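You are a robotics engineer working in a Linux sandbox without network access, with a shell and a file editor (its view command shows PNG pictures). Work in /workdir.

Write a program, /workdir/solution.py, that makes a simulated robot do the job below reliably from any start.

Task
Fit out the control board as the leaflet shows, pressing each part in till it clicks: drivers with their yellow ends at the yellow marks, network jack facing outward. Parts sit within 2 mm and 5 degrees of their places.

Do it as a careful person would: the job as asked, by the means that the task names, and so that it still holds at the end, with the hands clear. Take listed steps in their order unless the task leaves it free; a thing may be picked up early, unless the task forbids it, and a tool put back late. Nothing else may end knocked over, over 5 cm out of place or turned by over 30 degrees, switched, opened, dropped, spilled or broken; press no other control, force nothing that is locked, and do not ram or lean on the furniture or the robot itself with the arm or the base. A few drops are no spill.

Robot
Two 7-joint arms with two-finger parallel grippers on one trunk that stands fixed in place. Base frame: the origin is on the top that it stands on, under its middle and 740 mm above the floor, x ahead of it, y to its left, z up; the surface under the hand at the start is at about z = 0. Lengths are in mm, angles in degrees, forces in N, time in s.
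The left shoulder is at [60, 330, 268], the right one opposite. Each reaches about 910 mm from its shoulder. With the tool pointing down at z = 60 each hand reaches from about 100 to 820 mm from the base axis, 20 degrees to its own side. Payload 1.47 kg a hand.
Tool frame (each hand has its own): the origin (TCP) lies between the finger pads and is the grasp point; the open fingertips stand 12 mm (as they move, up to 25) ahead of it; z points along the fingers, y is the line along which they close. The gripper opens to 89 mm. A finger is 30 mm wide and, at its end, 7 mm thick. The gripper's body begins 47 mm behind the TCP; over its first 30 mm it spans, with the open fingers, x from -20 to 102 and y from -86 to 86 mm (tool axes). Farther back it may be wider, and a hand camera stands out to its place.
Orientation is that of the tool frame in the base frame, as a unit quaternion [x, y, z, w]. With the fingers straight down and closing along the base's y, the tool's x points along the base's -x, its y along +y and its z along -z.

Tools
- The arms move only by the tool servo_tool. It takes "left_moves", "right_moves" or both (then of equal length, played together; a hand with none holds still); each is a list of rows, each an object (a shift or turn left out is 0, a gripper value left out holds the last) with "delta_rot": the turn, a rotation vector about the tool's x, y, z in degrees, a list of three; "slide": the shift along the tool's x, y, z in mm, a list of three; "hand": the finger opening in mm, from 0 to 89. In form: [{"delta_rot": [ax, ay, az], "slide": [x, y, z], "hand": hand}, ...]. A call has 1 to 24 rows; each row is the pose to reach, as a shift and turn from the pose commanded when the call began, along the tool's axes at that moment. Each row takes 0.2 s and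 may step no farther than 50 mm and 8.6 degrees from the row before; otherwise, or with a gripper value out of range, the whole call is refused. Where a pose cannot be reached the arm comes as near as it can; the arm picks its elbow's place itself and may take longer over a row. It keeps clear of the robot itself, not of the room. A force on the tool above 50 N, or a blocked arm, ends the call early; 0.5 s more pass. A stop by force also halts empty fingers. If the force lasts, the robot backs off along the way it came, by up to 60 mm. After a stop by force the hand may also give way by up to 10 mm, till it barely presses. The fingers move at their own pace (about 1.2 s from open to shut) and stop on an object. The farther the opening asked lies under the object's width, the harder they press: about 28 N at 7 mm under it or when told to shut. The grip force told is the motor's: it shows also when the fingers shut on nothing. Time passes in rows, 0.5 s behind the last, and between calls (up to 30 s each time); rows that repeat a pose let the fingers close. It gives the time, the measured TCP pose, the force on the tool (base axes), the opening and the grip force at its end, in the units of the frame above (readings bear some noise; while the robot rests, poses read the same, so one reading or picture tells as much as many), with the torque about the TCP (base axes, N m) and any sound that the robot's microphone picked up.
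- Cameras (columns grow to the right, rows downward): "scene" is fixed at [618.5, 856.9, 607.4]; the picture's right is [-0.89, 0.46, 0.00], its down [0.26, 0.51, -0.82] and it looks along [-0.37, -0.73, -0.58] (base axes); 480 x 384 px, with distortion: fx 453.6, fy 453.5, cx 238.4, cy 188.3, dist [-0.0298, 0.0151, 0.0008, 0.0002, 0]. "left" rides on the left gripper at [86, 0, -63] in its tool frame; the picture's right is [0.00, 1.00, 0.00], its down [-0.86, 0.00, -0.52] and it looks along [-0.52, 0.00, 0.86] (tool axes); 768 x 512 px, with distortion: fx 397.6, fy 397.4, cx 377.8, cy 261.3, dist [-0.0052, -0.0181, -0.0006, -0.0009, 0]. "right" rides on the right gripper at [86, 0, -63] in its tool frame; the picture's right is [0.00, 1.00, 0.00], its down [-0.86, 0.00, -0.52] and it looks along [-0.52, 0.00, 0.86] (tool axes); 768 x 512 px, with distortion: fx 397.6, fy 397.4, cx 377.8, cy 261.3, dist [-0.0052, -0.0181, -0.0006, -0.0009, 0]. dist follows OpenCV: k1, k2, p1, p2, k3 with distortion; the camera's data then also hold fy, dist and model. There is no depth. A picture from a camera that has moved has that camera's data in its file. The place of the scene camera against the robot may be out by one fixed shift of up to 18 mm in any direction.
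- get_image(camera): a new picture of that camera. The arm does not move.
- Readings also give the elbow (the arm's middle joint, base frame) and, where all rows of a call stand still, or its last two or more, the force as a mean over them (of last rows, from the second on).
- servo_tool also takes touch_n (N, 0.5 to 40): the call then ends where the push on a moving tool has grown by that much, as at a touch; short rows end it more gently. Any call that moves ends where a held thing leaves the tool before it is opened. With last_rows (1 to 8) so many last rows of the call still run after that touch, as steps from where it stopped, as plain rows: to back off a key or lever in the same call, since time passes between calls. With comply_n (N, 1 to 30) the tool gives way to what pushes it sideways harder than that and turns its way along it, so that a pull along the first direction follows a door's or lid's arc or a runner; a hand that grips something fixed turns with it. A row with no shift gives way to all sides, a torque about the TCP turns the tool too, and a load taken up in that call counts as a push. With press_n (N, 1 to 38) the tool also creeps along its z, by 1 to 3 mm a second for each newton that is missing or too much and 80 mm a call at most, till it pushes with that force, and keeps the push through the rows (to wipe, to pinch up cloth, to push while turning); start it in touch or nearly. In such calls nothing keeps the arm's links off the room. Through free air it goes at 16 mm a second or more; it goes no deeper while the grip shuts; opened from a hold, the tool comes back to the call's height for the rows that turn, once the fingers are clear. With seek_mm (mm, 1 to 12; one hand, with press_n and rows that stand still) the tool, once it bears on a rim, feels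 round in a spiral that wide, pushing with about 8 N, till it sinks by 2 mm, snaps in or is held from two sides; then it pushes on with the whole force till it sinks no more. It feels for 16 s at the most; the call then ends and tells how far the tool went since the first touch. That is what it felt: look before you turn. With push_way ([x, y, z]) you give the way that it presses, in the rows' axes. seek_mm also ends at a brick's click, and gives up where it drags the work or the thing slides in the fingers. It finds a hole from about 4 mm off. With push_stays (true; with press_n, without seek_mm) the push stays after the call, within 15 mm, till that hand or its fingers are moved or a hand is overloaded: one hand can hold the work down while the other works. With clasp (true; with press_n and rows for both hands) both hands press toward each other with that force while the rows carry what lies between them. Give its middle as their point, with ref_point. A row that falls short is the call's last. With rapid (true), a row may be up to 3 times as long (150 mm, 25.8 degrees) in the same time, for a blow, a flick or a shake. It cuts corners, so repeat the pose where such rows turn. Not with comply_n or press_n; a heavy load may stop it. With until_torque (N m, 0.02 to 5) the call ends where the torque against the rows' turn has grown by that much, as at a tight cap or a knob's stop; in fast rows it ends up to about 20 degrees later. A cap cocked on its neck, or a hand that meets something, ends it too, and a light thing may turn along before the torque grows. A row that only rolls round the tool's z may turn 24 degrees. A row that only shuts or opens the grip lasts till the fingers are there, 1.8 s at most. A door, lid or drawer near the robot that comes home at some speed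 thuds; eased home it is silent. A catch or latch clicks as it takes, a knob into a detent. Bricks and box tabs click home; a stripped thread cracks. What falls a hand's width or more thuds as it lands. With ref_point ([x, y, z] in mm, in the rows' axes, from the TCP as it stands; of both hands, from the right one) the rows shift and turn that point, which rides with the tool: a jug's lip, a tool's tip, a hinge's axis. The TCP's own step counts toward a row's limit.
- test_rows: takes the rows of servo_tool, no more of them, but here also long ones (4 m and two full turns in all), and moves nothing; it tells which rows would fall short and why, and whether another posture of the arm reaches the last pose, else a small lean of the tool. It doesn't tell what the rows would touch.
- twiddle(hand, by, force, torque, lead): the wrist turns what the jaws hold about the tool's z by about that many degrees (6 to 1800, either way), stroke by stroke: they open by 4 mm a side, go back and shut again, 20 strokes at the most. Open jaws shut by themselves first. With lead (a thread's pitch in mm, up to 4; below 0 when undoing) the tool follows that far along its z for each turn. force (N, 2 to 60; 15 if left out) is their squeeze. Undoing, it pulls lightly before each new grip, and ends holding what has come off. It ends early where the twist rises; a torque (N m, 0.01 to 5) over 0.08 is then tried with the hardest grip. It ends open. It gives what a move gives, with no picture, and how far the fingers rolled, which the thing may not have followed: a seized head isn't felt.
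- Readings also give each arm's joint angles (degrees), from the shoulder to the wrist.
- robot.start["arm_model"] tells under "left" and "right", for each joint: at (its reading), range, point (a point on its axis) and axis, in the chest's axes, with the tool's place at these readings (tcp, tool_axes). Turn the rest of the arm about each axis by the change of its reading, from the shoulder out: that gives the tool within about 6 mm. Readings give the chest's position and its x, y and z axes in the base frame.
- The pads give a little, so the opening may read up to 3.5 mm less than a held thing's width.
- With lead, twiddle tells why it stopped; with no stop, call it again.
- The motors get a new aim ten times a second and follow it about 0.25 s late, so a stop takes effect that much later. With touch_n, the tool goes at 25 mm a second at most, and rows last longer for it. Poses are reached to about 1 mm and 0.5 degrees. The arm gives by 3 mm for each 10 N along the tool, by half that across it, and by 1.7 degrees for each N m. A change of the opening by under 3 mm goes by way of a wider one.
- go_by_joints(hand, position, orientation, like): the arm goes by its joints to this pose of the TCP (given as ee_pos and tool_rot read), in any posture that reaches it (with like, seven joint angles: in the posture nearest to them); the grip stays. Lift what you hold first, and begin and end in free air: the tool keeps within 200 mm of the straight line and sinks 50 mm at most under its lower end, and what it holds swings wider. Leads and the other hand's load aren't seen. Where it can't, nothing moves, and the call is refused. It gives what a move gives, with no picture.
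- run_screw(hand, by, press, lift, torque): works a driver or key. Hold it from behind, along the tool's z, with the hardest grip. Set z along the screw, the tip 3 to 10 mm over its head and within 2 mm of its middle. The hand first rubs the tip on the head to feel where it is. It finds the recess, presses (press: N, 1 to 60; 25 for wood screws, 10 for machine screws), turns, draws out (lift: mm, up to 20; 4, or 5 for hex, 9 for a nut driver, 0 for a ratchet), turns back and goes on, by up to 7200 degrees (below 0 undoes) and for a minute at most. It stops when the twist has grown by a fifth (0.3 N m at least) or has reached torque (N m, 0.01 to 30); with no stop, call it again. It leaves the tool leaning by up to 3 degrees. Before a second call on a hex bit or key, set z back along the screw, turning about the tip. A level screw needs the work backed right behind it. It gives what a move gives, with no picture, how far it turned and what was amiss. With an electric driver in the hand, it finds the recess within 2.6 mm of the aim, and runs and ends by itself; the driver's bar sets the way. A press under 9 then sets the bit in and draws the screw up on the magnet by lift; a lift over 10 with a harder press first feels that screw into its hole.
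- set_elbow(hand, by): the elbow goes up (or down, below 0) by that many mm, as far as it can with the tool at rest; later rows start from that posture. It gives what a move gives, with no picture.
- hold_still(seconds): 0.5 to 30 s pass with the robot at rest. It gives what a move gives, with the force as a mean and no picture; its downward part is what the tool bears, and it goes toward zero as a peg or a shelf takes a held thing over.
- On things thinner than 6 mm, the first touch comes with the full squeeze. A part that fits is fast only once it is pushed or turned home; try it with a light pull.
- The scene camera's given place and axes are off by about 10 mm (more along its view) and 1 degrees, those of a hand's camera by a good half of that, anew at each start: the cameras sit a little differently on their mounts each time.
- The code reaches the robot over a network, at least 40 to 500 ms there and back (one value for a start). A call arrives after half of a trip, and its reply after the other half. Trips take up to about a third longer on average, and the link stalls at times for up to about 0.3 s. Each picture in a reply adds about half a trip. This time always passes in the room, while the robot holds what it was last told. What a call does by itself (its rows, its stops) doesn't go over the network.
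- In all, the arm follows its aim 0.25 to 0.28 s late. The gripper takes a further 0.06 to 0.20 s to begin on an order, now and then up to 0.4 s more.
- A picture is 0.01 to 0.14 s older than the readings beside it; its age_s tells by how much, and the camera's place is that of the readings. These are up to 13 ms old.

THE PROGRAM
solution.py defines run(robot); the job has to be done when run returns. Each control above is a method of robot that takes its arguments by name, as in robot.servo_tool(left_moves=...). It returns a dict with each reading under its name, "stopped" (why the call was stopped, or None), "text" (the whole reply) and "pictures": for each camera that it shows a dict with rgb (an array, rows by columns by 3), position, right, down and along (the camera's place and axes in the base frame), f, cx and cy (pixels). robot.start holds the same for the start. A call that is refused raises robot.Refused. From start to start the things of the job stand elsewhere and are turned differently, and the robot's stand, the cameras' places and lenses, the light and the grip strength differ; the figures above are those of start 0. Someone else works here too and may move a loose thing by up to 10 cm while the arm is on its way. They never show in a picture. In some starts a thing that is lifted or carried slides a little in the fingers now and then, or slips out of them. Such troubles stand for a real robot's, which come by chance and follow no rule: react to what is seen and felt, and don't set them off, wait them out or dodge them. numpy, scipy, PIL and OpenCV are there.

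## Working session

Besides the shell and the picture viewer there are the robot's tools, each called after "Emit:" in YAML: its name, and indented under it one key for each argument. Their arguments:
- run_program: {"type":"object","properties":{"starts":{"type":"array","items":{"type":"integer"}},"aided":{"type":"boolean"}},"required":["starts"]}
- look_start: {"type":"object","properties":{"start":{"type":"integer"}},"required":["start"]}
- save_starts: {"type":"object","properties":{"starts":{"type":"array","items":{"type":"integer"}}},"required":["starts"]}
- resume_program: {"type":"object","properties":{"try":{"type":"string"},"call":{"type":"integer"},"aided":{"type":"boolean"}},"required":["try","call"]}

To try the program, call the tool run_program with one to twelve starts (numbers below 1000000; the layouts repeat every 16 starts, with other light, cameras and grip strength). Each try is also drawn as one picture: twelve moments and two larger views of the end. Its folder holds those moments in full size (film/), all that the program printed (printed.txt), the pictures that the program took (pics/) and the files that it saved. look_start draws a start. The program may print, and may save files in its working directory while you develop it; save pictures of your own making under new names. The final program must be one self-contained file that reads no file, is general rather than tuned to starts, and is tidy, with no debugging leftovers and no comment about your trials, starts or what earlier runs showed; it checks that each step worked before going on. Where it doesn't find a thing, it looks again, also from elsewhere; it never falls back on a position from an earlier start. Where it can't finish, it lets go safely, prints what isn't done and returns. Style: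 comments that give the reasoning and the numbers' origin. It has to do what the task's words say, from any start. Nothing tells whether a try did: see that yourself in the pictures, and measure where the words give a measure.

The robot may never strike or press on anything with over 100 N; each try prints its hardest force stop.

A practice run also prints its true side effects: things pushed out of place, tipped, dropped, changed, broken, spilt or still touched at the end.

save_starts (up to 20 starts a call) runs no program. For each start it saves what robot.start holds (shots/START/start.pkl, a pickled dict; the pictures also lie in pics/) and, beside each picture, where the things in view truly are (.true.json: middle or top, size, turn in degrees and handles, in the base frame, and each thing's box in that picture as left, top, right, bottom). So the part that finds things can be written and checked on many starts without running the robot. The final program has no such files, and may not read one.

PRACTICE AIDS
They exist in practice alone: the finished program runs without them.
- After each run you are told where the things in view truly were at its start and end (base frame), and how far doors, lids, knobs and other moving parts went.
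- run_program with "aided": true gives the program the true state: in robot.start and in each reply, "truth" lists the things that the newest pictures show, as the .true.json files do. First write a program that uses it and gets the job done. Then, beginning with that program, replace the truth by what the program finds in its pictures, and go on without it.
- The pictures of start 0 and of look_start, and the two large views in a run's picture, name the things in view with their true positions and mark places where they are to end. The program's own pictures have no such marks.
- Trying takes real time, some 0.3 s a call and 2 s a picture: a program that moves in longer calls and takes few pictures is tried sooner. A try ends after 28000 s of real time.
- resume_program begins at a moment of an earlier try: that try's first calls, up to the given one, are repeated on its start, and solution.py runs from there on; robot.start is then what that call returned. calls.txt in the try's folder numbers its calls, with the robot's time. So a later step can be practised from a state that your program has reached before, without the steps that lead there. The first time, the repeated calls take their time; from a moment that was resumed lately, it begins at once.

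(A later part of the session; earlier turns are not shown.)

```bash
cd /workdir && cat src/plan.py
```

```text
from scene import *

Grasp = namedtuple('Grasp', 'pose width area bite lever sort')
Hold = namedtuple('Hold', 'cost grasp place spare arm q', defaults=(None, None))
BACK, LIFT = Pose([0, 0, -55]), 45 * UP
HALF_TURN = Pose(R=turn([0, 0, 180]))
LEANS = (0, -7, 7, -15, 15, -25, 25, -35, 35, -45, 45)
SPARES = {2.0: 2.0, 3.0: 0.7, 4.0: 0.2, 5.0: 0.0}


@cache
def thickness(shape, axis):
    """Points on a 0.5 mm grid across an axis, with the ends of the part along the axis at each."""
    across = np.delete(range(3), axis)
    grid = np.array(list(product(*(np.arange(shape.lo[:, k].min() + 0.25, shape.hi[:, k].max(), 0.5) for k in across))))
    inside = ((grid[:, None] > shape.lo[:, across]) & (grid[:, None] < shape.hi[:, across])).all(2)
    grid, inside = grid[inside.any(1)], inside[inside.any(1)]
    return np.insert(grid, axis, 0, 1), np.where(inside, shape.lo[:, axis], np.inf).min(1), np.where(inside, shape.hi[:, axis], -np.inf).max(1)


def pinches(shape, axis, z, offset, depths):
    """The grasps along an axis with the fingers pointing along z, their tips at these depths."""
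    cells, lo, hi = thickness(shape, axis)
    y = np.eye(3)[axis]
    x = np.cross(y, z)
    origin = (shape.middle @ x + offset) * x
    inside = np.minimum(15 - np.abs((cells - origin) @ x), depths[:, None] - cells @ z)
    low, high = np.where(inside > -0.7, lo, np.inf).min(1), np.where(inside > -0.7, hi, -np.inf).max(1)
    touched = (inside > 0) & (lo < low[:, None] + 0.8) & (hi > high[:, None] - 0.8)
    bites, counts = (inside * touched).max(1), touched.sum(1)
    for k in np.flatnonzero((bites > 1.6) & (counts > 30)):
        width = round(high[k] - low[k], 1)
        pose = Pose(origin + (low[k] + high[k]) / 2 * y + (depths[k] - tip(max(width, 16))) * z, np.c_[x, y, z])
        yield Grasp(pose, width, counts[k] / 4, bites[k], np.linalg.norm(cells[touched[k], :2].mean(0)), (axis, *z.round(2), round(offset / 8)))


def grasps(shape, pose, leans=LEANS, across=1.5, along=1.5):
    """The ways to take hold from above of a part that lies so."""
    down, floor = -pose.R[2], pose(shape.corners)[:, 2].min() + 1.0
    for axis, y in enumerate(np.eye(3)):
        if abs(down @ y) > 0.75:
            continue
        for z in turn(np.outer(leans, y)) @ unit(down - (down @ y) * y):
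            x, nearest = np.cross(y, z), (shape.corners @ z).min()
            offsets = np.arange(15 + np.ptp(shape.corners @ x) / 2 - 3, 2, -across)
            for offset in np.r_[0, offsets, -offsets] if down @ z > 0.64 else []:
                lowest = pose((shape.middle @ x + offset) * x + shape.middle * y)[2] - 15 * abs(down @ x) - (shape.bulk[12 + axis] + 12) * abs(down @ y)
                deepest = min((lowest - floor) / (down @ z), nearest + 14)
                if deepest > nearest + 1.6:
                    yield from pinches(shape, axis, z, offset, np.arange(deepest, nearest + 1.6, -along))


def tilt(tool):
    return np.degrees(np.arccos(np.clip(-tool.R[2, 2], -1, 1)))


def strain(q):
    """How awkward postures are: a wrist turned aside or an arm near its full stretch."""
    return 0.3 * np.abs(q[..., 4]) + 3 * np.maximum(np.radians(50) - q[..., 3], 0)


def pick_cost(grasp, lean):
    return 15 / min(grasp.area, 100) + 4 / min(grasp.bite, 8) + 0.025 * lean + 0.1 * abs(grasp.sort[-1])


def press_cost(grasp, lean):
    return 60 / min(grasp.area, 140) + 8 / min(grasp.bite, 10) + 0.08 * lean + 0.2 * grasp.lever


def cheapest(items, sort):
    """The cheapest item of each sort, in the order of their cost."""
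    best = {}
    for item in sorted(items, key=lambda item: item[0]):
        best.setdefault(sort(item), item)
    return list(best.values())


def hand_gaps(givers, taker, part=np.s_[:6], whole=np.s_[:6]):
    """Room between the two hands on one part."""
    mine = np.array([placed(hand_solids(grasp.width + 7, grasp.width)[part], grasp.pose) for grasp in givers])
    return clearance(mine, placed(hand_solids(taker.width + 8, taker.width)[whole], taker.pose), 6.0)


class Planner:
    def __init__(self, scene, arms):
        self.scene, self.arms = scene, arms

    def fingered(self, options, thing, rating, sink=0.0):
        """For each (place of the part, grasp) a hold, or None where the fingers have no room."""
        tools, obstacles = [place * grasp.pose for place, grasp in options], self.scene.obstacles([thing], fine=True)[1:]
        todo, holds = np.array([k for k, tool in enumerate(tools) if tilt(tool) < 51], int), [None] * len(options)
        for spare, cost in SPARES.items():
            if len(todo):
                fingers = np.array([carried(hand_solids(options[k][1].width + 2 * spare, options[k][1].width, 0.5 * spare - 1)[:6], tools[k].R, tools[k].p - sink * UP) for k in todo])
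                todo = todo[clearance(fingers, obstacles, 1.0) > 0.7]
            for k in todo:
                holds[k] = Hold(cost + rating(options[k][1], tilt(tools[k])), options[k][1], options[k][0], spare)
        return holds

    def reached(self, arm, holds, side, thing):
        """For each hold the arm's posture, with its camera on that side, or None if it does not get there and away."""
        holds = [hold._replace(grasp=hold.grasp._replace(pose=hold.grasp.pose * side), arm=arm) for hold in holds]
        if not holds:
            return []
        tools, obstacles, body = [hold.place * hold.grasp.pose for hold in holds], arm.surroundings([thing]), hand_solids(40)[6:]
        q = arm.chain.solve(tools)
        room = arm.room_for(q, obstacles, body)
        for away in (lambda tool: tool * BACK, lambda tool: tool.moved(LIFT)):
            todo = np.flatnonzero(room > 6)
            if len(todo):
                room[todo] = np.minimum(room[todo], arm.room_for(arm.chain.solve([away(tools[k]) for k in todo], q[todo]), obstacles, body))
        return [hold._replace(cost=hold.cost + strain(posture) + 15 / gap - 0.5 + self.grudge(arm, tool), q=posture) if gap > 6 else None
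                for hold, tool, posture, gap in zip(holds, tools, q, room)]

    def grudge(self, arm, tool):
        """What has failed before is tried again only if there is no other way."""
        return 2.0 * sum(who is arm and apart(old.p, tool.p) < 30 and np.abs(old.R - tool.R).max() < 0.2 for who, old in self.scene.failures)

    def picks(self, thing):
        return list(filter(None, self.fingered([(thing.pose, grasp) for grasp in grasps(thing.shape, thing.pose)], thing, pick_cost)))

    def direct(self, thing, seat, picks):
        options = [(pick, way) for pick in picks for way in thing.kind.turns if pick.grasp.area > 25 and tilt(seat * pick.grasp.pose) < 27]
        fittings = self.fingered([(seat * way, pick.grasp) for pick, way in options], thing, press_cost, 1.5)
        pairs = cheapest([(pick.cost + fitting.cost, pick, fitting, way) for (pick, way), fitting in zip(options, fittings) if fitting],
                         lambda pair: (pair[1].grasp.sort, pair[3]))
        plans = []
        for arm, side in product(self.arms, (Pose(), HALF_TURN)):
            both = zip(*(self.reached(arm, [pair[k] for pair in pairs], side, thing) for k in (1, 2)))
            plans += [(pick.cost + fitting.cost + 0.2 * arm.parked(), pick, None, fitting) for pick, fitting in both if pick and fitting]
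        return min(plans, key=lambda plan: plan[0], default=None)

    def handover(self, thing, seat, picks):
        picks = cheapest([pick for pick in picks if pick.grasp.pose.R[2, 2] > -0.6], lambda pick: (pick.grasp.sort, round(pick.grasp.pose.inv().p[0], 1)))
        upright = [grasp for grasp in grasps(thing.shape, seat, [0], 6, 0.8) if grasp.area > 40 and grasp.bite > 4 and grasp.lever < 4]
        pairs = []
        for fitting in filter(None, self.fingered([(seat * way, grasp) for grasp in upright for way in thing.kind.turns], thing, press_cost, 1.5) if picks else []):
            gaps = hand_gaps([pick.grasp for pick in picks], fitting.grasp)
            pairs += [(pick.cost + fitting.cost, pick, fitting) for pick, gap in zip(picks, gaps) if gap > 0.6]
        pairs = cheapest(pairs, lambda pair: (pair[1].grasp.sort[:-1], pair[2].grasp.sort[0], pair[2].place.R[0, 0]))
        plans = []
        for arm in self.arms:
            givers = [self.reached(arm, [pair[1] for pair in pairs], side, thing) for side in (Pose(), HALF_TURN)]
            takers = [self.reached(arm.other, [pair[2] for pair in pairs], side, thing) for side in (Pose(), HALF_TURN)]
            plans += [(pick.cost + fitting.cost + 2, pick, fitting) for one, other in product(givers, takers) for pick, fitting in zip(one, other)
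                      if pick and fitting and min(hand_gaps([pick.grasp], fitting.grasp, np.s_[6:], np.s_[:]), hand_gaps([pick.grasp], fitting.grasp, np.s_[:], np.s_[6:])) > 5]
        found = []
        for cost, pick, fitting in cheapest(plans, lambda plan: (plan[1].arm, *(plan[1].grasp.pose.R.T @ plan[2].grasp.pose.R).round(2).ravel()))[:16]:
            if not found or cost < min(found)[0]:
                found += [(cost + extra, len(found), pick, q, fitting) for extra, q in self.meetings(pick, fitting, thing)]
        return (min(found)[0], *min(found)[2:]) if found else None

    def meetings(self, pick, fitting, thing):
        """The giver's best posture in which the other hand can take the part over, with its cost; or none."""
        giver, taker, chance = pick.arm, fitting.arm, np.random.default_rng(0)
        a, b = pick.grasp.pose.R[:, 2], fitting.grasp.pose.R[:, 2]
        toward = unit(taker.chain.points[0] - giver.chain.points[0])
        level = Rotation.align_vectors([-UP, toward], [a + b, a - b])[0].as_matrix()
        spots = self.free_spots(self.scene.board.p, [thing])[:60]
        R = turn(chance.uniform(-80, 80, 500)[:, None] * UP) @ turn(chance.normal(size=(500, 3)) * [12, 12, 0]) @ level
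        p = spots[chance.integers(len(spots), size=500)] + chance.uniform(70, 180, 500)[:, None] * UP
        places, obstacles = [Pose(*args) for args in zip(p, R)], np.vstack([self.scene.obstacles([thing]), LOW])
        qa, qb = (hold.arm.chain.solve([place * hold.grasp.pose for place in places]) for hold in (pick, fitting))
        costs = np.nan_to_num(strain(qa) + strain(qb) + p[:, 2] / 200, nan=99)
        for k in np.argsort(costs)[:min(80, (costs < 99).sum())]:
            sweeps = [np.vstack([q, hold.arm.chain.solve([places[k] * hold.grasp.pose * BACK], q)]) for hold, q in ((pick, qa[k]), (fitting, qb[k]))]
            if all(arm.room_for(mine, np.vstack([obstacles, arm.other.body(theirs[0], NOTHING)]), hand_solids(40)).min() > 20
                   for arm, mine, theirs in ((giver, *sweeps), (taker, *sweeps[::-1]))):
                return [(costs[k] - 0.3, qa[k])]
        return []

    def free_spots(self, near, without):
        """Bare places on the bench, first those that are near and that both arms reach with ease."""
        spots = self.scene.cells(420) * [1, 1, 0]
        posts = carried(block(-15, 15, -15, 15, 0, 100, 35), np.tile(np.eye(3), (len(spots), 1, 1)), spots)
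        spots = spots[clearance(posts, self.scene.obstacles(without)[1:], 5.0) > 0]
        reach = np.array([apart(spots, arm.chain.points[0]) for arm in self.arms])
        return spots[np.argsort(apart(spots, near) + 5 * np.abs(reach - np.clip(reach, 260, 560)).sum(0))]

    def set_down(self, arm, thing, grasp):
        """The best way to put a held part on a free spot, or None."""
        spots = self.free_spots(thing.middle, [])[:8]
        options = [(Pose(spot + (height + 0.6) * UP, yaw @ R) * Pose(-thing.shape.middle), grasp) for R, height in rests(thing.shape)
                   if tilt(Pose(R=R) * grasp.pose) < 51 for spot in spots for yaw in turn(np.arange(0, 360, 30)[:, None] * UP)]
        holds = filter(None, self.reached(arm, list(filter(None, self.fingered(options, thing, lambda grasp, lean: 0.03 * lean))), Pose(), thing))
        return min(holds, key=lambda hold: hold.cost + 0.2 * apart(spots, hold.place(thing.shape.middle)).argmin(), default=None)

    def fitting(self, thing, seat):
        """(cost, pick, meeting or None, fitting), or None if the part cannot be fitted from where it lies."""
        picks = self.picks(thing)
        plan = self.direct(thing, seat, picks)
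        if plan is None or plan[0] > 8:
            plan = min(filter(None, (plan, self.handover(thing, seat, picks))), key=lambda plan: plan[0], default=None)
        log('plan', thing.kind.name, plan and (round(plan[0], 1), show(plan[1]), plan[2] is not None and np.degrees(plan[2]).round(), show(plan[3])))
        return plan

    def shifting(self, thing):
        """(pick, set-down) that takes the part to a free spot, or None."""
        picks = cheapest(self.picks(thing), lambda pick: pick.grasp.sort)
        picks = [pick for arm, side in product(self.arms, (Pose(), HALF_TURN)) for pick in self.reached(arm, picks, side, thing) if pick]
        for pick in sorted(picks, key=lambda pick: pick.cost)[:10]:
            if set_down := self.set_down(pick.arm, thing, pick.grasp):
                log('shift', thing.kind.name, show(pick), show(set_down))
                return pick, set_down
        return None


def show(hold):
    g = hold.grasp
    return '%s c%.1f w%.1f a%.0f b%.1f lev%.1f sp%.0f tilt%.0f tcp%s q%s' % (hold.arm.side[0], hold.cost, g.width, g.area, g.bite, g.lever, hold.spare, tilt(hold.place * g.pose), g.pose.p.round(1), np.degrees(hold.q).round())
```

```bash
cd /workdir && cat src/job.py
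```

```text
from plan import *

CLOSE, FAR = 190, 440
PARKS = {'left': (40, 0, -95, 90, 0, 90, 0), 'right': (35, -38, 0, 123, 0, 95, 0)}


class Job:
    def __init__(self, robot):
        self.robot, self.scene = robot, Scene()
        self.arms = [Arm(robot, side, self.scene) for side in PARKS]
        self.planner = Planner(self.scene, self.arms)
        for arm, other in zip(self.arms, self.arms[::-1]):
            arm.other, arm.parking = other, np.radians(PARKS[arm.side])

    # Looking

    def snap(self, arm):
        picture = self.robot.get_image(camera=arm.side)['pictures'][arm.side]
        table = table_colour(picture['rgb'])
        arm.table = arm.table if table is None else table
        robot = np.vstack([TRUNK, arm.body(hand=hand_solids(round(arm.opening))[:-2]), arm.other.body(hand=hand_solids(round(arm.other.opening)))])
        return Photo(picture, arm.mount, arm.table, robot)

    def go(self, arm, q):
        try:
            arm.other.park()
        except NoWay:
            arm.park()
            arm.other.park()
        arm.travel(q)

    def stances(self, arms, targets, distances, pitches, headings, aim=(0, 0)):
        """Free postures that show a target at a place of the picture: (cost of going there, arm, joints, camera)."""
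        found, turns = [], [facing(heading, pitch) for heading in range(0, 360, headings) for pitch in pitches]
        for arm in arms:
            tools = [Pose(target - R @ arm.camera(distance * unit([*aim, 1])), R) for target in targets for distance in distances for R in turns]
            q = arm.chain.solve(tools)
            room = arm.room_for(q, np.vstack([arm.surroundings(), LOW]))
            costs = strain(q) + 0.3 * np.abs(q - arm.q).max(1) + 0.6 * (not arm.other.parked())
            found += [(costs[k], arm, q[k], tools[k] * arm.camera) for k in np.flatnonzero(room > 12)]
        return found

    def blockers(self, arm, q):
        return np.vstack([TRUNK, arm.body(q, arm.hand()[:-2]), arm.other.body(arm.other.parking)])

    def visit(self, stances):
        for _, arm, q, _ in sorted(stances, key=lambda stance: stance[0])[:6]:
            try:
                self.go(arm, q)
                return arm, self.snap(arm)
            except NoWay:
                pass
        raise NoWay('no view of the place can be had')

    def look_at(self, target, distance, earlier=(), arms=None, aim=(0, 0)):
        """A photo of a place from another side than the earlier ones."""
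        stances, solids = [], self.scene.contents()[0]
        for cost, arm, q, camera in self.stances(arms or self.arms, [target], (distance, 1.35 * distance), (-25, -10, 0, 12), 15, aim):
            way = unit(camera.p - target)
            nearest = min((np.degrees(np.arccos(min(way @ unit(photo.pose.p - target), 1))) for photo in earlier), default=90)
            cost += 0.05 * abs(np.degrees(np.arccos(way[2])) - 32) + 0.1 * max(48 - nearest, 0) + 3 * np.linalg.norm(camera.p - target) / distance
            stances.append((cost, arm, q, camera))
        ring = target + np.array([[9 * np.cos(a), 9 * np.sin(a), -4] for a in np.arange(8) * np.pi / 4])
        return self.visit([(cost + 3 * hidden(ring, camera.p, solids).mean() + 9 * hidden(ring, camera.p, self.blockers(arm, q)).mean(), arm, q, camera)
                           for cost, arm, q, camera in sorted(stances, key=lambda stance: stance[0])[:80]])

    def survey(self, distance, least):
        """The photo that shows most of what is still unseen, or None if that is too little."""
        unseen, solids = self.scene.unseen, self.scene.contents()[0]
        if len(unseen) < least:
            return None
        stances = self.stances(self.arms, unseen[::len(unseen) // 12 + 1], [distance], (-15, 0), 30)
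        stances.sort(key=lambda stance: 12 * stance[0] - in_view(unseen, stance[3], NOTHING).sum())
        gains = [in_view(unseen, camera, np.vstack([solids, self.blockers(arm, q)])).sum() for _, arm, q, camera in stances[:150]]
        stances = [(12 * stance[0] - gain, *stance[1:]) for stance, gain in zip(stances, gains) if gain >= least]
        log('survey', len(unseen), max(gains, default=0))
        return self.visit(stances) if stances else None

    def get_bearings(self):
        scene, photos = self.scene, []
        for arm in self.arms:
            arm.table = self.first_table(arm)
            arm.line(arm.aim.moved(UP * max(360 - arm.aim.p[2], 0)), opening=30)
        for target in ((330, 180, 0), (330, 180, 0), (450, 350, 0), (300, 0, 0), (500, 100, 0)):
            photos.append(self.look_at(np.array(target), 480, [photo for _, photo in photos], self.arms[:1]))
            scene.find_board(photos[-1][1])
            if scene.board:
                break
        else:
            raise Trouble('the board is not to be seen')
        scene.unseen = scene.cells(450)
        scene.cross_off(photos[-1][1])
        while len(photos) < 9 and (shot := self.survey(FAR, 45)):
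            photos.append(shot)
            scene.cross_off(shot[1])
        scene.calibrate(self.arms, photos)
        scene.find_fixtures([photo for _, photo in photos])
        if not scene.sheet:
            raise Trouble('the leaflet is not to be seen')
        wide = list(photos)
        for arm in sorted(self.arms, key=Arm.parked):
            earlier = []
            for distance, aim in ((290, (-0.42, -0.15)), (230, (0, -0.1)), (290, (0.42, -0.15)), (260, (0, -0.25))):
                photos.append(self.look_at(scene.board.p, distance, earlier, [arm], aim))
                earlier.append(photos[-1][1])
        if min(scene.calibrate(self.arms, photos)) < 3:
            raise Trouble('the cameras cannot be calibrated')
        scene.find_fixtures([photo for _, photo in wide])
        scene.unseen = scene.cells(450)
        for _, photo in photos:
            scene.update(photo)
        log('hints', len(scene.unseen), [(hint.middle.round().tolist(), max(hint.fits, key=hint.fits.get).name) for hint in scene.hints])

    def first_table(self, arm):
        colours = (table_colour(self.robot.start['pictures'][side]['rgb']) for side in (arm.side, arm.other.side, 'scene'))
        return next((colour for colour in colours if colour is not None), np.array([115, 140, 165]))

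    def examine(self, hint):
        """Look at a hint from two sides and make out the parts there."""
        scene, photos, sightings, spot = self.scene, [], [], hint.middle
        for _ in range(2):
            photos.append(self.look_at(spot, CLOSE, photos)[1])
            sightings.append(scene.update(photos[-1]))
            near = [other for other in scene.hints if other.family is hint.family and apart(other.middle, spot) < 35]
            if not near:
                log('nothing at', spot)
                return
            hint = min(near, key=lambda other: apart(other.middle, spot))
            spot = hint.middle
        for other in sorted(scene.hints, key=lambda other: (FUSE_COVER in other.fits, apart(other.middle, spot))):
            places = [new.middle for found in sightings for new in found if new.family is other.family and apart(new.middle, other.middle) < 16]
            if other in scene.hints and (other is hint or len(places) > 1 and apart(other.middle, spot) < 60):
                if not scene.identify(photos, np.mean(places or [spot], 0), other.fits) and other is hint:
                    scene.dismiss(hint)

    def find(self, kind):
        """A loose part of that kind; the bench is searched anew if none is known."""
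        scene, searches = self.scene, [(FAR, 520), (330, 450)]
        for _ in range(60):
            things = [thing for thing in scene.loose() if thing.kind is kind]
            hints = [hint for hint in scene.hints if kind in hint.fits]
            if things:
                return min(things, key=lambda thing: apart(thing.middle, scene.board.p))
            if hints:
                self.examine(max(hints, key=lambda hint: 2 * hint.fits[kind] - max(hint.fits.values())))
            elif shot := self.survey(searches[0][0], 2):
                scene.update(shot[1])
            elif len(searches) > 1:
                searches.pop(0)
                scene.unseen, scene.dismissed = scene.cells(searches[0][1]), []
            else:
                break
        raise Trouble(f'no {kind.name} is to be found')

    def clear_doubts(self, places):
        """Examine the hints next to the places where the fingers are to go."""
        for _ in range(6):
            hints = [hint for hint in self.scene.hints if min(apart(hint.middle, place) for place in places) < 60]
            if hints:
                self.examine(hints[0])

    # Handling

    def close_on(self, arm, thing, grasp, opening):
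        """From the back-off pose, go in and take hold."""
        tool = thing.pose * grasp.pose
        arm.settle(tool * Pose([0, 0, -24]), 0.7, opening=opening)
        arm.settle(tool, 0.35, touch_n=8)
        shift = (tool.inv() * arm.pose).p * [1, 0, 1]
        arm.grip(grasp.width - 8)
        log('closed', arm.side, arm.opening, grasp.width, shift, arm.force)
        if not arm.pinches(grasp):
            self.let_go(arm, opening)
            raise Trouble(f'the fingers missed the {thing.kind.name}')
        arm.grasp, arm.load, thing.held = grasp._replace(pose=grasp.pose * Pose(shift)), thing, True

    def let_go(self, arm, opening):
        if arm.load:
            arm.load.held, arm.load = arm.other.load is arm.load, None
        arm.grip(opening)
        arm.line(arm.aim * BACK)

    def pick(self, thing, hold):
        arm, scene = hold.arm, self.scene
        self.go(arm, arm.chain.solve([thing.pose * hold.grasp.pose * BACK], hold.q)[0])
        photo = self.snap(arm)
        if not scene.confirm(thing, photo):
            scene.lose(thing)
            scene.update(photo)
            raise Trouble(f'the {thing.kind.name} is no longer where it was')
        scene.update(photo)
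        if any(apart(hint.middle, thing.middle) < 45 for hint in scene.hints):
            raise Trouble(f'something new lies next to the {thing.kind.name}')
        try:
            self.close_on(arm, thing, hold.grasp, hold.grasp.width + 2 * hold.spare)
        except Trouble:
            scene.lose(thing)
            raise
        arm.line(arm.aim.moved(UP * 12), touch_n=20)
        arm.line(arm.aim.moved(LIFT - UP * 12))
        arm.check_load()

    def refit(self, arm, photos):
        """Measure how the part sits between the fingers."""
        arm.check_load()
        thing, axes = arm.load, np.kron(np.eye(2), arm.pose.R)
        looks = [self.scene.look(photo, [thing]) for photo in photos]
        prior = lambda *slack: axes @ np.diag(1 / np.square(slack)) @ axes.T
        firm = Match(thing.shape, looks, thing.pose, prior(0.5, 0.3, 0.4, 0.7, 1.5, 0.7))
        pose = search(thing.shape, looks, np.tile(thing.pose.R, (40, 1, 1)), np.tile(thing.middle, (40, 1)), (3, 0.1, 3, 0.3, 5, 0.3), arm.pose.R)
        slid = Match(thing.shape, looks, pose, prior(2, 0.3, 2, 0.7, 4, 0.7))
        match = slid if slid.score > firm.score + 0.1 * firm.area else firm
        log('refit', *((axes.T @ m.pose.since(thing.pose), round(m.score), round(m.area), round(m.support, 2)) for m in (firm, slid)), 'SLID' * (match is slid))
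        thing.pose = match.pose
        arm.grasp = arm.grasp._replace(pose=match.pose.inv() * arm.pose)

    def hand_over(self, thing, giver, meeting, fitting):
        taker, grasp = giver.other, fitting.grasp
        giver.travel(meeting)
        photos = [self.snap(giver)]
        self.refit(giver, photos)
        q = taker.chain.solve([thing.pose * grasp.pose])
        taker.travel(taker.chain.solve([thing.pose * grasp.pose * BACK], q)[0])
        self.refit(giver, [self.snap(taker), self.snap(giver)])
        for _ in range(8):
            if hand_gaps([giver.grasp], grasp)[0][0] > 0.4:
                break
            grasp = grasp._replace(pose=grasp.pose * Pose([0, 0, -0.3]))
        else:
            raise Trouble(f'the {thing.kind.name} leaves no room for the other hand')
        self.close_on(taker, thing, grasp, grasp.width + 8)
        self.let_go(giver, giver.grasp.width + 7)

    def press_home(self, hold):
        arm, seat, thing = hold.arm, hold.place, hold.arm.load
        self.go(arm, arm.chain.solve([(seat * arm.grasp.pose).moved(LIFT)], hold.q)[0])
        entry = self.scene.entry(thing, seat)
        for attempt in range(3):
            self.refit(arm, [self.snap(arm)])
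            goal = seat * arm.grasp.pose
            arm.settle(goal.moved(UP * (entry + 2)), touch_n=8)
            log('entry', entry, arm.pose.since(goal), arm.force)
            arm.clicked = False
            arm.slide(goal.moved(-5 * UP), step=2.5, touch_n=13)
            log('pressed', arm.pose.since(goal), arm.force, arm.clicked, arm.reply['stopped'])
            if not arm.clicked:
                arm.send([arm.aim] * 3, press_n=20, **({'seek_mm': 4} if arm.pose.p[2] > goal.p[2] + 3 else {}))
                arm.aim = arm.pose
                log('again', arm.pose.since(goal), arm.force, arm.clicked, arm.reply['stopped'], [l for l in arm.reply['text'].split('\n') if not l.startswith(('left_', 'right_', 'time', 'chest'))])
            if arm.clicked:
                break
            arm.line(goal.moved(LIFT))
        else:
            raise Trouble(f'the {thing.kind.name} does not click in')
        arm.slide(arm.pose.moved(UP * max(arm.force[2] - 2, 0) / 10))
        log('eased', arm.pose.since(goal), arm.force)
        self.let_go(arm, arm.grasp.width + 2 * hold.spare)
        thing.pose, thing.seated = seat, True
        photo = self.snap(arm)
        self.scene.confirm(thing, photo)
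        self.scene.update(photo)

    def set_down(self, hold):
        arm, thing = hold.arm, hold.arm.load
        self.go(arm, arm.chain.solve([(hold.place * arm.grasp.pose).moved(LIFT)], hold.q)[0])
        self.refit(arm, [self.snap(arm)])
        arm.slide(hold.place * arm.grasp.pose, touch_n=3)
        self.let_go(arm, arm.grasp.width + 10)
        self.scene.lose(thing)

    def shift(self, thing):
        plan = self.planner.shifting(thing)
        if plan:
            self.pick(thing, plan[0])
            self.set_down(plan[1])
        return plan is not None

    def recover(self):
        """Free the hands after a trouble."""
        for arm in self.arms:
            arm.aim = arm.pose
            if arm.load and not arm.pinches(arm.grasp):
                self.scene.lose(arm.load)
                self.scene.unseen = self.scene.cells(450)
                arm.load = None
            if arm.room_for(arm.q, np.vstack([self.scene.obstacles(), LOW, arm.other.body()]))[0] < 3:
                arm.slide(arm.aim.moved(LIFT) if arm.load else arm.aim * BACK)
        for arm in self.arms:
            if arm.load:
                if hold := self.planner.set_down(arm, arm.load, arm.grasp):
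                    self.set_down(hold)

    def install(self, kind, seat):
        scene = self.scene
        thing = self.find(kind)
        self.clear_doubts([thing.middle, seat.p])
        if thing not in scene.things:
            return False
        blocking = [other for other in scene.loose() if other is not thing and clearance(placed(kind.shape.bulk, seat)[None], placed(other.shape.bulk, other.pose))[0] < 1]
        plan = None if blocking else self.planner.fitting(thing, seat)
        if plan is None:
            nearby = [other for other in scene.loose() if other is not thing and min(apart(other.middle, thing.middle), apart(other.middle, seat.p)) < 50]
            if not any(self.shift(other) for other in blocking or [thing] + nearby):
                raise Trouble(f'the {kind.name} cannot be taken hold of')
            return False
        _, pick, meeting, fitting = plan
        self.pick(thing, pick)
        if meeting is not None:
            self.hand_over(thing, pick.arm, meeting, fitting)
        self.press_home(fitting)
        return True

    def work(self):
        self.get_bearings()
        for kind, place in STEPS:
            log('=====', kind.name, place)
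            for attempt in range(8):
                try:
                    self.recover()
                    if self.install(kind, self.scene.board * Pose(place)):
                        break
                except Trouble as trouble:
                    log('TROUBLE', trouble)
            else:
                print('not done', kind.name)
                break
        self.recover()
        for arm in self.arms:
            arm.park()


def run(robot):
    Job(robot).work()
```

```bash
cd /workdir && cat src/edges.py src/vision.py && cat tp.py lay.py dbg.py mont.py
```

```text
from models import *

NOTHING = np.zeros((0, 16))


def visible_edges(view, shape, pose, others):
    middles, halves = shape.edges
    points = pose(middles)
    pixels = view.project(points)
    along = view.project(pose(middles + halves)) - pixels
    length = np.linalg.norm(along, axis=1)
    which = np.flatnonzero(view.inside(pixels, 6) & (length > 0.7))
    if not len(which):
        return which
    solids = np.vstack([carried(shape.solids, pose.R, pose.p), others])
    material = np.r_[shape.material, np.full(len(others) + 1, -1)]
    sight, aside = points[which] - view.pose.p, 0.8 * along[which, ::-1] * [1, -1] / length[which, None]
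    rays = np.vstack([unit(sight), view.rays(pixels[which] + aside), view.rays(pixels[which] - aside)])
    depth, solid, face = (a.reshape(3, -1) for a in cast(solids, view.pose.p, rays))
    depth = np.minimum(depth - np.linalg.norm(sight, axis=1), 100)
    differ = (material[solid[1]] != material[solid[2]]) | (face[1] != face[2]) | (np.abs(depth[1] - depth[2]) > 2.5)
    return which[differ & (depth[0] > -0.3) & (depth.min(0) > -6)]


def nearest_edges(view, points, ends, reach):
    pixels = view.project(points)
    along = view.project(ends) - pixels
    across = unit(along[:, ::-1] * [1, -1])
    steps = np.arange(-reach - 1, reach + 1.01, 0.5)
    grid = pixels[:, None, None] + steps[:, None, None] * across[:, None, None] + np.linspace(-0.7, 0.7, 5)[:, None] * along[:, None, None]
    profile = cv2.remap(view.tones, grid.reshape(len(points), -1, 2).astype(np.float32), None, cv2.INTER_CUBIC, borderMode=cv2.BORDER_REPLICATE)
    profile = profile.reshape(len(points), len(steps), 5, 3).mean(2)
    slope = np.linalg.norm(profile[:, 2:] - profile[:, :-2], axis=2)
    before, peak, after = slope[:, :-2], slope[:, 1:-1], slope[:, 2:]
    offset = steps[2:-2] + 0.25 * (before - after) / np.minimum(before - 2 * peak + after, -1e-6)
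    merit = np.sqrt(peak) * np.exp(-0.5 * (steps[2:-2] / (0.6 * reach)) ** 2) * ((peak >= before) & (peak >= after) & (peak > 2.5))
    best = np.arange(len(points)), merit.argmax(1)
    found = merit[best] > 0
    shift = np.stack([((view.project(points + 0.01 * e) - pixels) * across).sum(1) / 0.01 for e in np.eye(3)], 1)
    return shift, np.where(found, offset[best], 0), np.where(found, peak[best], 0)


def fit_edges(shape, pose, looks, slack, reaches=(4, 3, 2, 1.5)):
    prior = np.diag(1 / np.square(slack)) if np.ndim(slack) == 1 else slack
    start, (middles, halves) = pose, shape.edges
    for reach in reaches:
        rows = []
        for view, others in looks:
            seen = visible_edges(view, shape, pose, others)
            if len(seen):
                points = pose(middles[seen])
                shift, offset, strength = nearest_edges(view, points, pose(middles[seen] + halves[seen]), reach)
                rows.append(np.c_[shift, np.radians(np.cross(points - pose.p, shift)), offset, strength])
        if not rows:
            return start, 0.0, np.zeros((6, 6))
        rows = np.vstack(rows)
        J, offset, strength, step = rows[:, :6], rows[:, 6], rows[:, 7], np.zeros(6)
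        for scale in np.geomspace(reach, reach / 4, 6):
            weight = np.minimum(strength / 20, 1) / (1 + ((offset - J @ step) / scale) ** 2) ** 2 / (scale + 0.3) ** 2
            information = J.T @ (J * weight[:, None])
            step = np.linalg.solve(information + prior, J.T @ (weight * offset) - prior @ pose.since(start))
        pose = pose.moved(step)
    return pose, np.mean((np.abs(offset - J @ step) < 0.7) & (strength > 4)), information


from edges import *

GREY = np.array([0.07, -0.03])
#          purest tint,  least share of it, with glare,  spread, brightness from, to
PALETTE = {UNKNOWN: ((0.07, -0.04), 0.0, 1.0, 0.025, -3.0, 1.5),
           TABLE: ((-0.008, 0.004), 0.78, 0.0, 0.010, -2.2, 0.6),
           PCB: ((-0.28, -0.23), 0.3, 0.85, 0.025, -2.0, 0.9),
           PLATE: ((0.102, -0.103), 0.3, 0.8, 0.022, -1.5, 0.9),
           BLACK: ((0.00, -0.10), 0.0, 1.0, 0.045, -3.0, -0.9),
           RACK: ((0.055, -0.022), 0.0, 1.0, 0.013, -2.0, -0.2),
           SHINY: ((0.07, -0.05), 0.0, 1.0, 0.035, -0.9, 1.5),
           MIRROR: ((-0.02, 0.11), 0.0, 1.0, 0.035, -1.5, -0.3),
           PAPER: ((0.03, -0.13), 0.0, 1.0, 0.035, -1.4, 0.9),
           SMOKE: ((0.022, -0.012), 0.25, 0.7, 0.011, -0.9, 0.5),
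           YELLOW: ((0.21, -0.27), 0.4, 0.4, 0.045, -0.7, 0.9),
           GREEN: ((-0.32, -0.32), 0.4, 0.3, 0.028, -1.8, 0.6),
           NAVY: ((-0.05, 0.27), 0.2, 0.5, 0.020, -1.5, 0.1),
           BLUE: ((-0.12, 0.33), 0.35, 0.4, 0.035, -1.3, 0.1),
           SKY: ((-0.19, 0.14), 0.5, 0.4, 0.060, -1.6, 0.7),
           RED: ((0.65, -0.03), 0.25, 0.4, 0.035, -1.4, 0.7)}
TINTS, LIGHTS = np.linspace(-0.5, 0.75, 256), np.linspace(-3, 1.5, 46)


@cache
def fitness():
    tints = np.stack(np.meshgrid(TINTS, TINTS, indexing='ij'), -1).reshape(-1, 2) - GREY
    by_tint, by_light = [], []
    for material in MATERIALS:
        purest, least, glare, spread, darkest, brightest = PALETTE[material]
        way = purest - GREY
        share = tints @ way / (way @ way)
        near = lambda lowest: 1 / (1 + (np.linalg.norm(tints - np.clip(share, lowest, 1)[:, None] * way, axis=1) / spread) ** 4)
        by_tint.append(np.maximum(near(least), glare * near(0)))
        by_light.append(0.25 + 0.75 / (1 + ((LIGHTS - np.clip(LIGHTS, darkest, brightest)) / 0.25) ** 2))
    return np.float32(by_tint), np.float32(by_light)


def rung(values, ladder):
    return np.clip((values - ladder[0]) / (ladder[1] - ladder[0]) + 0.5, 0, len(ladder) - 1).astype(np.int32)


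def table_colour(rgb):
    pixels = rgb[::4, ::4].reshape(-1, 3) + 1.0
    red, green, blue = pixels.T
    bluish = (blue > 1.17 * red) & (blue < 1.7 * red) & (green > 1.05 * red) & (blue > 0.98 * green) & (blue < 250) & (green > 50)
    if bluish.mean() < 0.08:
        return None
    pixels = pixels[bluish]
    return np.median(pixels / pixels[:, 1:2], axis=0) * np.median(pixels[:, 1])


@cache
def ray_grid(lens, width, height):
    return np.float32(undistort(lens, np.stack(np.meshgrid(np.arange(0.5, width, 2), np.arange(0.5, height, 2)), -1)))


class Photo(View):
    def __init__(self, picture, mount, table, robot):
        super().__init__(picture, mount)
        self.table, self.robot = np.float32(table), robot

    @property
    def tones(self):
        return self.rgb.astype(np.float32)

    @cached_property
    def colours(self):
        colour = cv2.GaussianBlur(self.tones, (0, 0), 0.7) / self.table + 0.03
        red, green, blue = cv2.split(colour)
        total = red + green + blue
        tint = rung((red - green) / total, TINTS) * len(TINTS) + rung((blue - green) / total, TINTS)
        return tint.astype(np.uint16), rung(np.log(np.maximum(np.maximum(red, green), blue)), LIGHTS).astype(np.uint8)

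    def fits(self, material, where=np.s_[:, :]):
        (by_tint, by_light), (tint, light) = fitness(), self.colours
        return by_tint[material, tint[where]] * by_light[material, light[where]]

    def stands_out(self):
        """Pixels whose tint differs from that of their surroundings."""
        around = cv2.resize(cv2.medianBlur(np.ascontiguousarray(self.rgb[4::8, 4::8]), 17), self.rgb.shape[1::-1]) / self.table + 0.03
        here = cv2.GaussianBlur(self.tones, (0, 0), 1.0) / self.table + 0.03
        return np.abs(here / here.sum(2, keepdims=True) - around / around.sum(2, keepdims=True)).sum(2) > 0.07

    def contrast(self, y, x):
        """How sharply the colour changes at the rim of a patch of pixels."""
        lo, hi = np.maximum([y.min() - 8, x.min() - 8], 0), (y.max() + 9, x.max() + 9)
        tones = np.log(self.rgb[lo[0]:hi[0], lo[1]:hi[1]] + np.float32(15))
        patch = np.zeros(tones.shape[:2], np.uint8)
        patch[y - lo[0], x - lo[1]] = 1
        rim = cv2.morphologyEx(patch, cv2.MORPH_GRADIENT, np.ones((3, 3))) > 0
        step = cv2.morphologyEx(cv2.GaussianBlur(tones, (0, 0), 1.0), cv2.MORPH_GRADIENT, np.ones((5, 5)))
        return np.median(np.linalg.norm(step[rim], axis=1))

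    @cached_property
    def grain(self):
        tones = cv2.GaussianBlur(np.sqrt(self.tones), (0, 0), 0.7)
        gx, gy = (cv2.Sobel(tones, -1, *order, scale=1 / 8) for order in ((1, 0), (0, 1)))
        xx, yy, xy = (cv2.transform(a * b, np.ones((1, 3))) for a, b in ((gx, gx), (gy, gy), (gx, gy)))
        return cv2.GaussianBlur(np.dstack([yy - xx, -2 * xy]) / (xx + yy + 0.02)[..., None], (0, 0), 0.8).astype(np.float16)


class Look:
    """A photo with what would show in it were the thing sought not there."""

    def __init__(self, photo, solids, materials):
        self.photo, self.solids = photo, np.vstack([solids, photo.robot])
        height, width = photo.rgb.shape[:2]
        rays = ray_grid(photo.lens, width, height) @ np.float32(photo.pose.R.T)
        depth, which, _ = cast(self.solids, photo.pose.p, rays)
        whole = lambda a: a.reshape(height // 2, width // 2).repeat(2, 0).repeat(2, 1)
        self.which = whole(which.astype(np.int16))
        self.material = whole(np.r_[materials, [UNKNOWN] * (len(photo.robot) + 1)].astype(np.uint8)[which])
        self.depth, self.fit = whole(np.float32(depth)), photo.fits(self.material)


@cache
def sight_lines(shape):
    k = np.arange(200) + 0.5
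    z, angle = 1 - k / 100, k * np.pi * (1 + 5 ** 0.5)
    directions = np.c_[np.sqrt(1 - z * z) * np.cos(angle), np.sqrt(1 - z * z) * np.sin(angle), z]
    points, open_to = np.vstack([shape.skin[0], shape.edges[0]]), []
    for eye in shape.middle + directions * 10 * shape.radius:
        far = np.linalg.norm(points - eye, axis=1)
        open_to.append(cast(shape.solids[shape.material != UNKNOWN], eye, unit(points - eye))[0] > far - 0.3)
    return directions, np.array(open_to)


def rate(shape, looks, R, p, budget=80000):
    """(score, area seen) of each pose; p is the place of the shape's middle"""
    directions, open_to = sight_lines(shape)
    (patches, normals, material), (middles, halves) = shape.skin, shape.edges
    share = min(1.0, max(budget / len(R), 150) / open_to.shape[1])
    chosen = np.flatnonzero(np.arange(open_to.shape[1]) * 0.618034 % 1 < share)
    points = np.float32(np.vstack([patches, middles]) - shape.middle)
    score, seen = np.zeros(len(R)), np.zeros(len(R))
    for look in looks:
        photo = look.photo
        eye = np.einsum('nij,ni->nj', R, photo.pose.p - p)
        n, k = np.nonzero(open_to[(eye @ directions.T).argmax(1)][:, chosen])
        world = (points[chosen] @ np.float32(R).transpose(0, 2, 1))[n, k] + p[n]
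        k, pixels = chosen[k], photo.project(world)
        x, y = np.clip(pixels + 0.5, 0, photo.last).astype(int).T
        sight = eye[n] - points[k]
        far = np.sqrt(np.einsum('ij,ij->i', sight, sight))
        shows = photo.inside(pixels) & (look.depth[y, x] > far - 2)
        i = np.flatnonzero(shows & (k < len(patches)))
        area = np.maximum(np.einsum('ij,ij->i', sight[i], normals[k[i]]), 0) / far[i]
        score += np.bincount(n[i], area * (photo.fits(material[k[i]], (y[i], x[i])) - look.fit[y[i], x[i]]), len(R))
        seen += np.bincount(n[i], area, len(R))
        i = np.flatnonzero(shows & (k >= len(patches)))
        run = np.einsum('nij,nj->ni', R[n[i]], halves[k[i] - len(patches)])
        dx, dy = (photo.project(world[i] + run) - pixels[i]).T
        grain, length = photo.grain[y[i], x[i]], np.hypot(dx, dy) + 1e-6
        along = (grain[:, 0] * (dx * dx - dy * dy) + grain[:, 1] * 2 * dx * dy) / length ** 2
        score += np.bincount(n[i], shape.step / 3 * 2 * length * far[i] / photo.lens[0] * (along - 0.3), len(R))
    return score / share, seen / share


def search(shape, looks, R, p, spread, axes=np.eye(3)):
    """Best pose near the given ones."""
    chance, spread = np.random.default_rng(0), np.array(spread, float)
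    score = rate(shape, looks, R, p)[0]
    for keep in (300, 120, 60, 30, 16, 8, 4):
        best = np.argsort(-score)[:keep]
        R, p, tries = R[best], p[best], max(6, 150 // len(best))
        change = (chance.normal(size=(len(best), tries, 2, 3)) * spread.reshape(2, 3)) @ axes.T
        change[:, 0] = 0
        R = (turn(change[:, :, 1].reshape(-1, 3)).reshape(len(best), tries, 3, 3) @ R[:, None]).reshape(-1, 3, 3)
        p = (p[:, None] + change[:, :, 0]).reshape(-1, 3)
        score = rate(shape, looks, R, p)[0]
        best = score.reshape(-1, tries).argmax(1) + tries * np.arange(len(best))
        R, p, score, spread = R[best], p[best], score[best], spread * 0.75
    k = score.argmax()
    return Pose(p[k], R[k]) * Pose(-shape.middle)


@cache
def rests(shape):
    """The ways in which it can lie on a flat surface: (rotation, height of its middle)."""
    volume = shape.solids[:, 12:15].prod(1)
    centre = volume @ shape.solids[:, :3] / volume.sum()
    planes = np.unique(ConvexHull(shape.corners).equations.round(4), axis=0)
    ways = []
    for normal, offset in zip(planes[:, :3], planes[:, 3]):
        foot = centre - (centre @ normal + offset) * normal
        if (planes[:, :3] @ foot + planes[:, 3]).max() < 0.02:
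            ways.append((Rotation.align_vectors([-UP], [normal])[0].as_matrix(), -(shape.middle @ normal + offset)))
    return ways


class Match:
    def __init__(self, shape, looks, pose, slack, reaches=(3, 2, 1.5)):
        self.pose, self.support, self.information = fit_edges(shape, pose, [(look.photo, look.solids) for look in looks], slack, reaches)
        self.score, self.area = (a[0] for a in rate(shape, looks, self.pose.R[None], self.pose(shape.middle)[None]))

        self.sure = self.support > 0.72 and self.score > 0.7 * self.area > 0

    def __repr__(self):
        return '%s score %.0f area %.0f support %.2f' % (self.pose, self.score, self.area, self.support)


FLAT, LEVEL, FREE = (3, 3, 0.15, 0.05, 0.05, 8), (3, 3, 3, 1.5, 1.5, 8), (3, 3, 3, 8, 8, 8)
QUARTER_TURNS = Rotation.create_group('O').as_matrix()


def laid(shape, R):
    """The nearest way of lying, and the height of the middle in it."""
    lying, height = max(rests(shape), key=lambda way: way[0][2] @ R[2])
    return Rotation.align_vectors([UP], [R @ lying[2]])[0].as_matrix() @ R, height


def locate(shape, looks, spot):
    chance = np.random.default_rng(1)
    R = np.array([yaw @ lying for lying, _ in rests(shape) for yaw in turn(np.arange(0, 360, 6)[:, None] * UP)])
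    pose = search(shape, looks, R, spot + chance.normal(size=(len(R), 3)), (2.5, 2.5, 2.5, 0, 0, 9))
    middle = pose(shape.middle)
    R, heights = map(np.array, zip(*(laid(shape, R) for R in pose.R @ QUARTER_TURNS)))
    on_table = middle[2] < laid(shape, pose.R)[1] + 4
    p = np.tile(middle, (len(R), 1))
    if on_table:
        p[:, 2] = heights
    pose = search(shape, looks, R, p, (1.5, 1.5, 0 if on_table else 1.5, 0, 0, 4))
    lying = Match(shape, looks, pose, FLAT if on_table else LEVEL)
    if lying.sure:
        return lying
    R = Rotation.random(1200, chance).as_matrix()
    pose = search(shape, looks, R, middle + chance.normal(size=(len(R), 3)), (2, 2, 2, 10, 10, 10))
    pose = search(shape, looks, pose.R @ QUARTER_TURNS, np.tile(pose(shape.middle), (24, 1)), (1, 1, 1, 4, 4, 4))
    leaning = Match(shape, looks, pose, FREE)
    tipped = np.linalg.norm(leaning.pose.since(lying.pose)[3:]) > 5 or abs(leaning.pose(shape.middle)[2] - lying.pose(shape.middle)[2]) > 2
    return leaning if tipped and leaning.score > 1.08 * lying.score and leaning.support > lying.support + 0.1 else lying


def unevenness(shape, looks, pose):
    """Area in mm2 whose brightness is out of line with the rest of its face."""
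    total, solids = 0.0, carried(shape.solids, pose.R, pose.p)
    for look in looks:
        photo, corners = look.photo, look.photo.project(pose(shape.corners))
        lo, hi = np.clip([corners.min(0), corners.max(0)], 0, photo.last).astype(int)
        x, y = np.mgrid[lo[0]:hi[0] + 1, lo[1]:hi[1] + 1].reshape(2, -1)
        depth, which, face = cast(solids, photo.pose.p, photo.rays(np.c_[x, y]))
        label = np.where(depth < look.depth[y, x] + 2, shape.material[which] * 3 + face, -1)
        light = LIGHTS[photo.colours[1][y, x]]
        for region in (label == k for k in np.unique(label[(label >= 0) & (which >= 0)])):
            region &= which >= 0
            total += np.minimum(np.abs(light[region] - np.median(light[region])) / 0.4, 1) @ (depth[region] / photo.lens[0]) ** 2
    return total
# offline planner test on true layouts
import sys;sys.path[:0]=['/workdir/src','/workdir']
from dev import *
from job import *
from lay import layout
LAB=pickle.load(open('lab.pkl','rb'))
NM={'blue motor driver':BLUE_DRIVER,'red motor driver':RED_DRIVER,'blue fuse':BLUE_FUSE,'red fuse':RED_FUSE,'network module':NETWORK_MODULE,'terminal block':TERMINAL_BLOCK,'fuse cover':FUSE_COVER}
def world(s):
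    class R:start=pickle.load(open(f'shots/{s}/start.pkl','rb'))
    J=Job(R);sc=J.scene;T=layout(s)
    sc.board=Pose([282.7,148.7,15.6] if s in(5,7,11,13) else [353.5,219.5,15.6],turn([0,0,-135]))
    for t in T:
        P=Pose([*t['centre'][:2],0],turn([0,0,t['yaw']]))
        if 'leaflet' in t['name']:sc.sheet=P*LEANING
        elif 'rack' in t['name']:sc.rack=P
        elif t['name'] in NM:
            k=NM[t['name']];L=[Pose(p,R_) for n,p,R_,ids,q in LAB.get(s,[]) if n==t['name'] and apart(Pose(p,R_)(k.shape.middle),np.array(t['centre']))<8]
            if t['tilt']>10:
                P=L[-1] if L else Pose([*t['centre'][:2],laid(k.shape,turn([0,90,0]))[1]],P.R@laid(k.shape,turn([0,90,0]))[0])*Pose(-k.shape.middle)
            else:P.p[2]=max(t['foot_top_z'][0],0)
            sc.things.append(Thing(k,P))
    for a in J.arms:a.q=a.parking
    return J
if __name__=='__main__':
  for s in eval(sys.argv[1]):
    J=world(s);sc=J.scene;print('== start',s)
    for k,place in STEPS:
        T=[t for t in sc.loose() if t.kind is k]
        if not T:continue
        seat=sc.board*Pose(place);t0=time.time();msg=[];log.sink=lambda *a:msg.append(a)
        p=J.planner.fitting(T[0],seat)
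        if not p:J.planner.shifting(T[0])
        if len(sys.argv)>2 or not p or msg[0][2][0]>(9 if p[2] is not None else 5.5):print(T[0].middle.round(),'%.1fs'%(time.time()-t0),*msg)
        T[0].pose=seat;T[0].seated=True
import pickle,json,glob,numpy as np
def layout(s):
    T=[]
    def note(L):
        for t in L or []:
            if not any(u['name']==t['name'] and np.linalg.norm(np.subtract(u['centre'],t['centre']))<20 for u in T):T.append(t)
    for f in glob.glob(f'shots/{s}/**/*.true.json',recursive=True):
        j=json.load(open(f));note(j if isinstance(j,list) else j.get('things'))
    try:
        for l in pickle.load(open(f'runs/014_start{s}/log.pkl','rb'))['log']:note(l['truth'])
    except FileNotFoundError:pass
    return sorted(T,key=lambda t:t['name'])
if __name__=='__main__':
  for s in range(16):
    print(s,'; '.join('%s(%d,%d,%d) y%d%s'%(''.join(w[0] for w in t['name'].split())+t['name'].split()[-1][1:3],*t['centre'],t['yaw'],' T%d z%s'%(t['tilt'],t['foot_top_z']) if t['tilt'] or t['foot_top_z'][0]>1 else '') for t in layout(s)))
import sys;sys.path[:0]=['/workdir/src','/workdir']
from edges import *
from mont import mont
np.set_printoptions(precision=2,suppress=True,linewidth=190,legacy='1.25')
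def draw(view, bodies, k=3, box=None, gamma=0.7, text='',others=NOTHING,pad=12):
    pts = []
    for i, (s, p) in enumerate(bodies):
        idx = visible_edges(view, s, p, np.vstack([others]+[carried(a.solids,b.R,b.p) for a,b in bodies[:i] + bodies[i + 1:]]))
        X, H = p(s.edges[0][idx]), s.edges[1][idx] @ p.R.T
        pts.append(np.stack([view.project(X - H * .5), view.project(X + H * .5)], 1))
    pts = np.concatenate(pts) if pts else np.zeros((0, 2, 2))
    if box is None:
        if not len(pts):box=(0,0,768,512)
        else:box=(*np.maximum(pts.reshape(-1, 2).min(0) - pad, 0).astype(int),*(pts.reshape(-1, 2).max(0) + pad).astype(int))
    a, b = np.array(box[:2]), np.array(box[2:])
    im = view.rgb[a[1]:b[1], a[0]:b[0], ::-1]
    if k > 20: k = k / max(im.shape)
    im = cv2.resize((255 * (im / 255.) ** gamma).astype(np.uint8), None, fx=k, fy=k, interpolation=cv2.INTER_CUBIC)
    for q in pts:
        q = (((q - a + .5) * k - .5) * 16).astype(int); cv2.line(im, tuple(q[0]), tuple(q[1]), (255, 0, 255), 1, cv2.LINE_AA, 4)
    cv2.putText(im,text,(2,11),0,.38,(0,255,255))
    return im
import sys,cv2,numpy as np
def mont(files,out,cols,scale=1.0):
    ims=[cv2.imread(f) if isinstance(f,str) else f for f in files]
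    ims=[cv2.resize(i,None,fx=scale,fy=scale,interpolation=cv2.INTER_AREA if scale<1 else cv2.INTER_CUBIC) for i in ims]
    h=max(i.shape[0] for i in ims);w=max(i.shape[1] for i in ims)
    rows=(len(ims)+cols-1)//cols
    M=np.zeros((rows*h,cols*w,3),np.uint8)
    for k,i in enumerate(ims):
        r,c=divmod(k,cols);M[r*h:r*h+i.shape[0],c*w:c*w+i.shape[1]]=i
    cv2.imwrite(out,M)
if __name__=='__main__':
    mont(sys.argv[4:],sys.argv[1],int(sys.argv[2]),float(sys.argv[3]))
```

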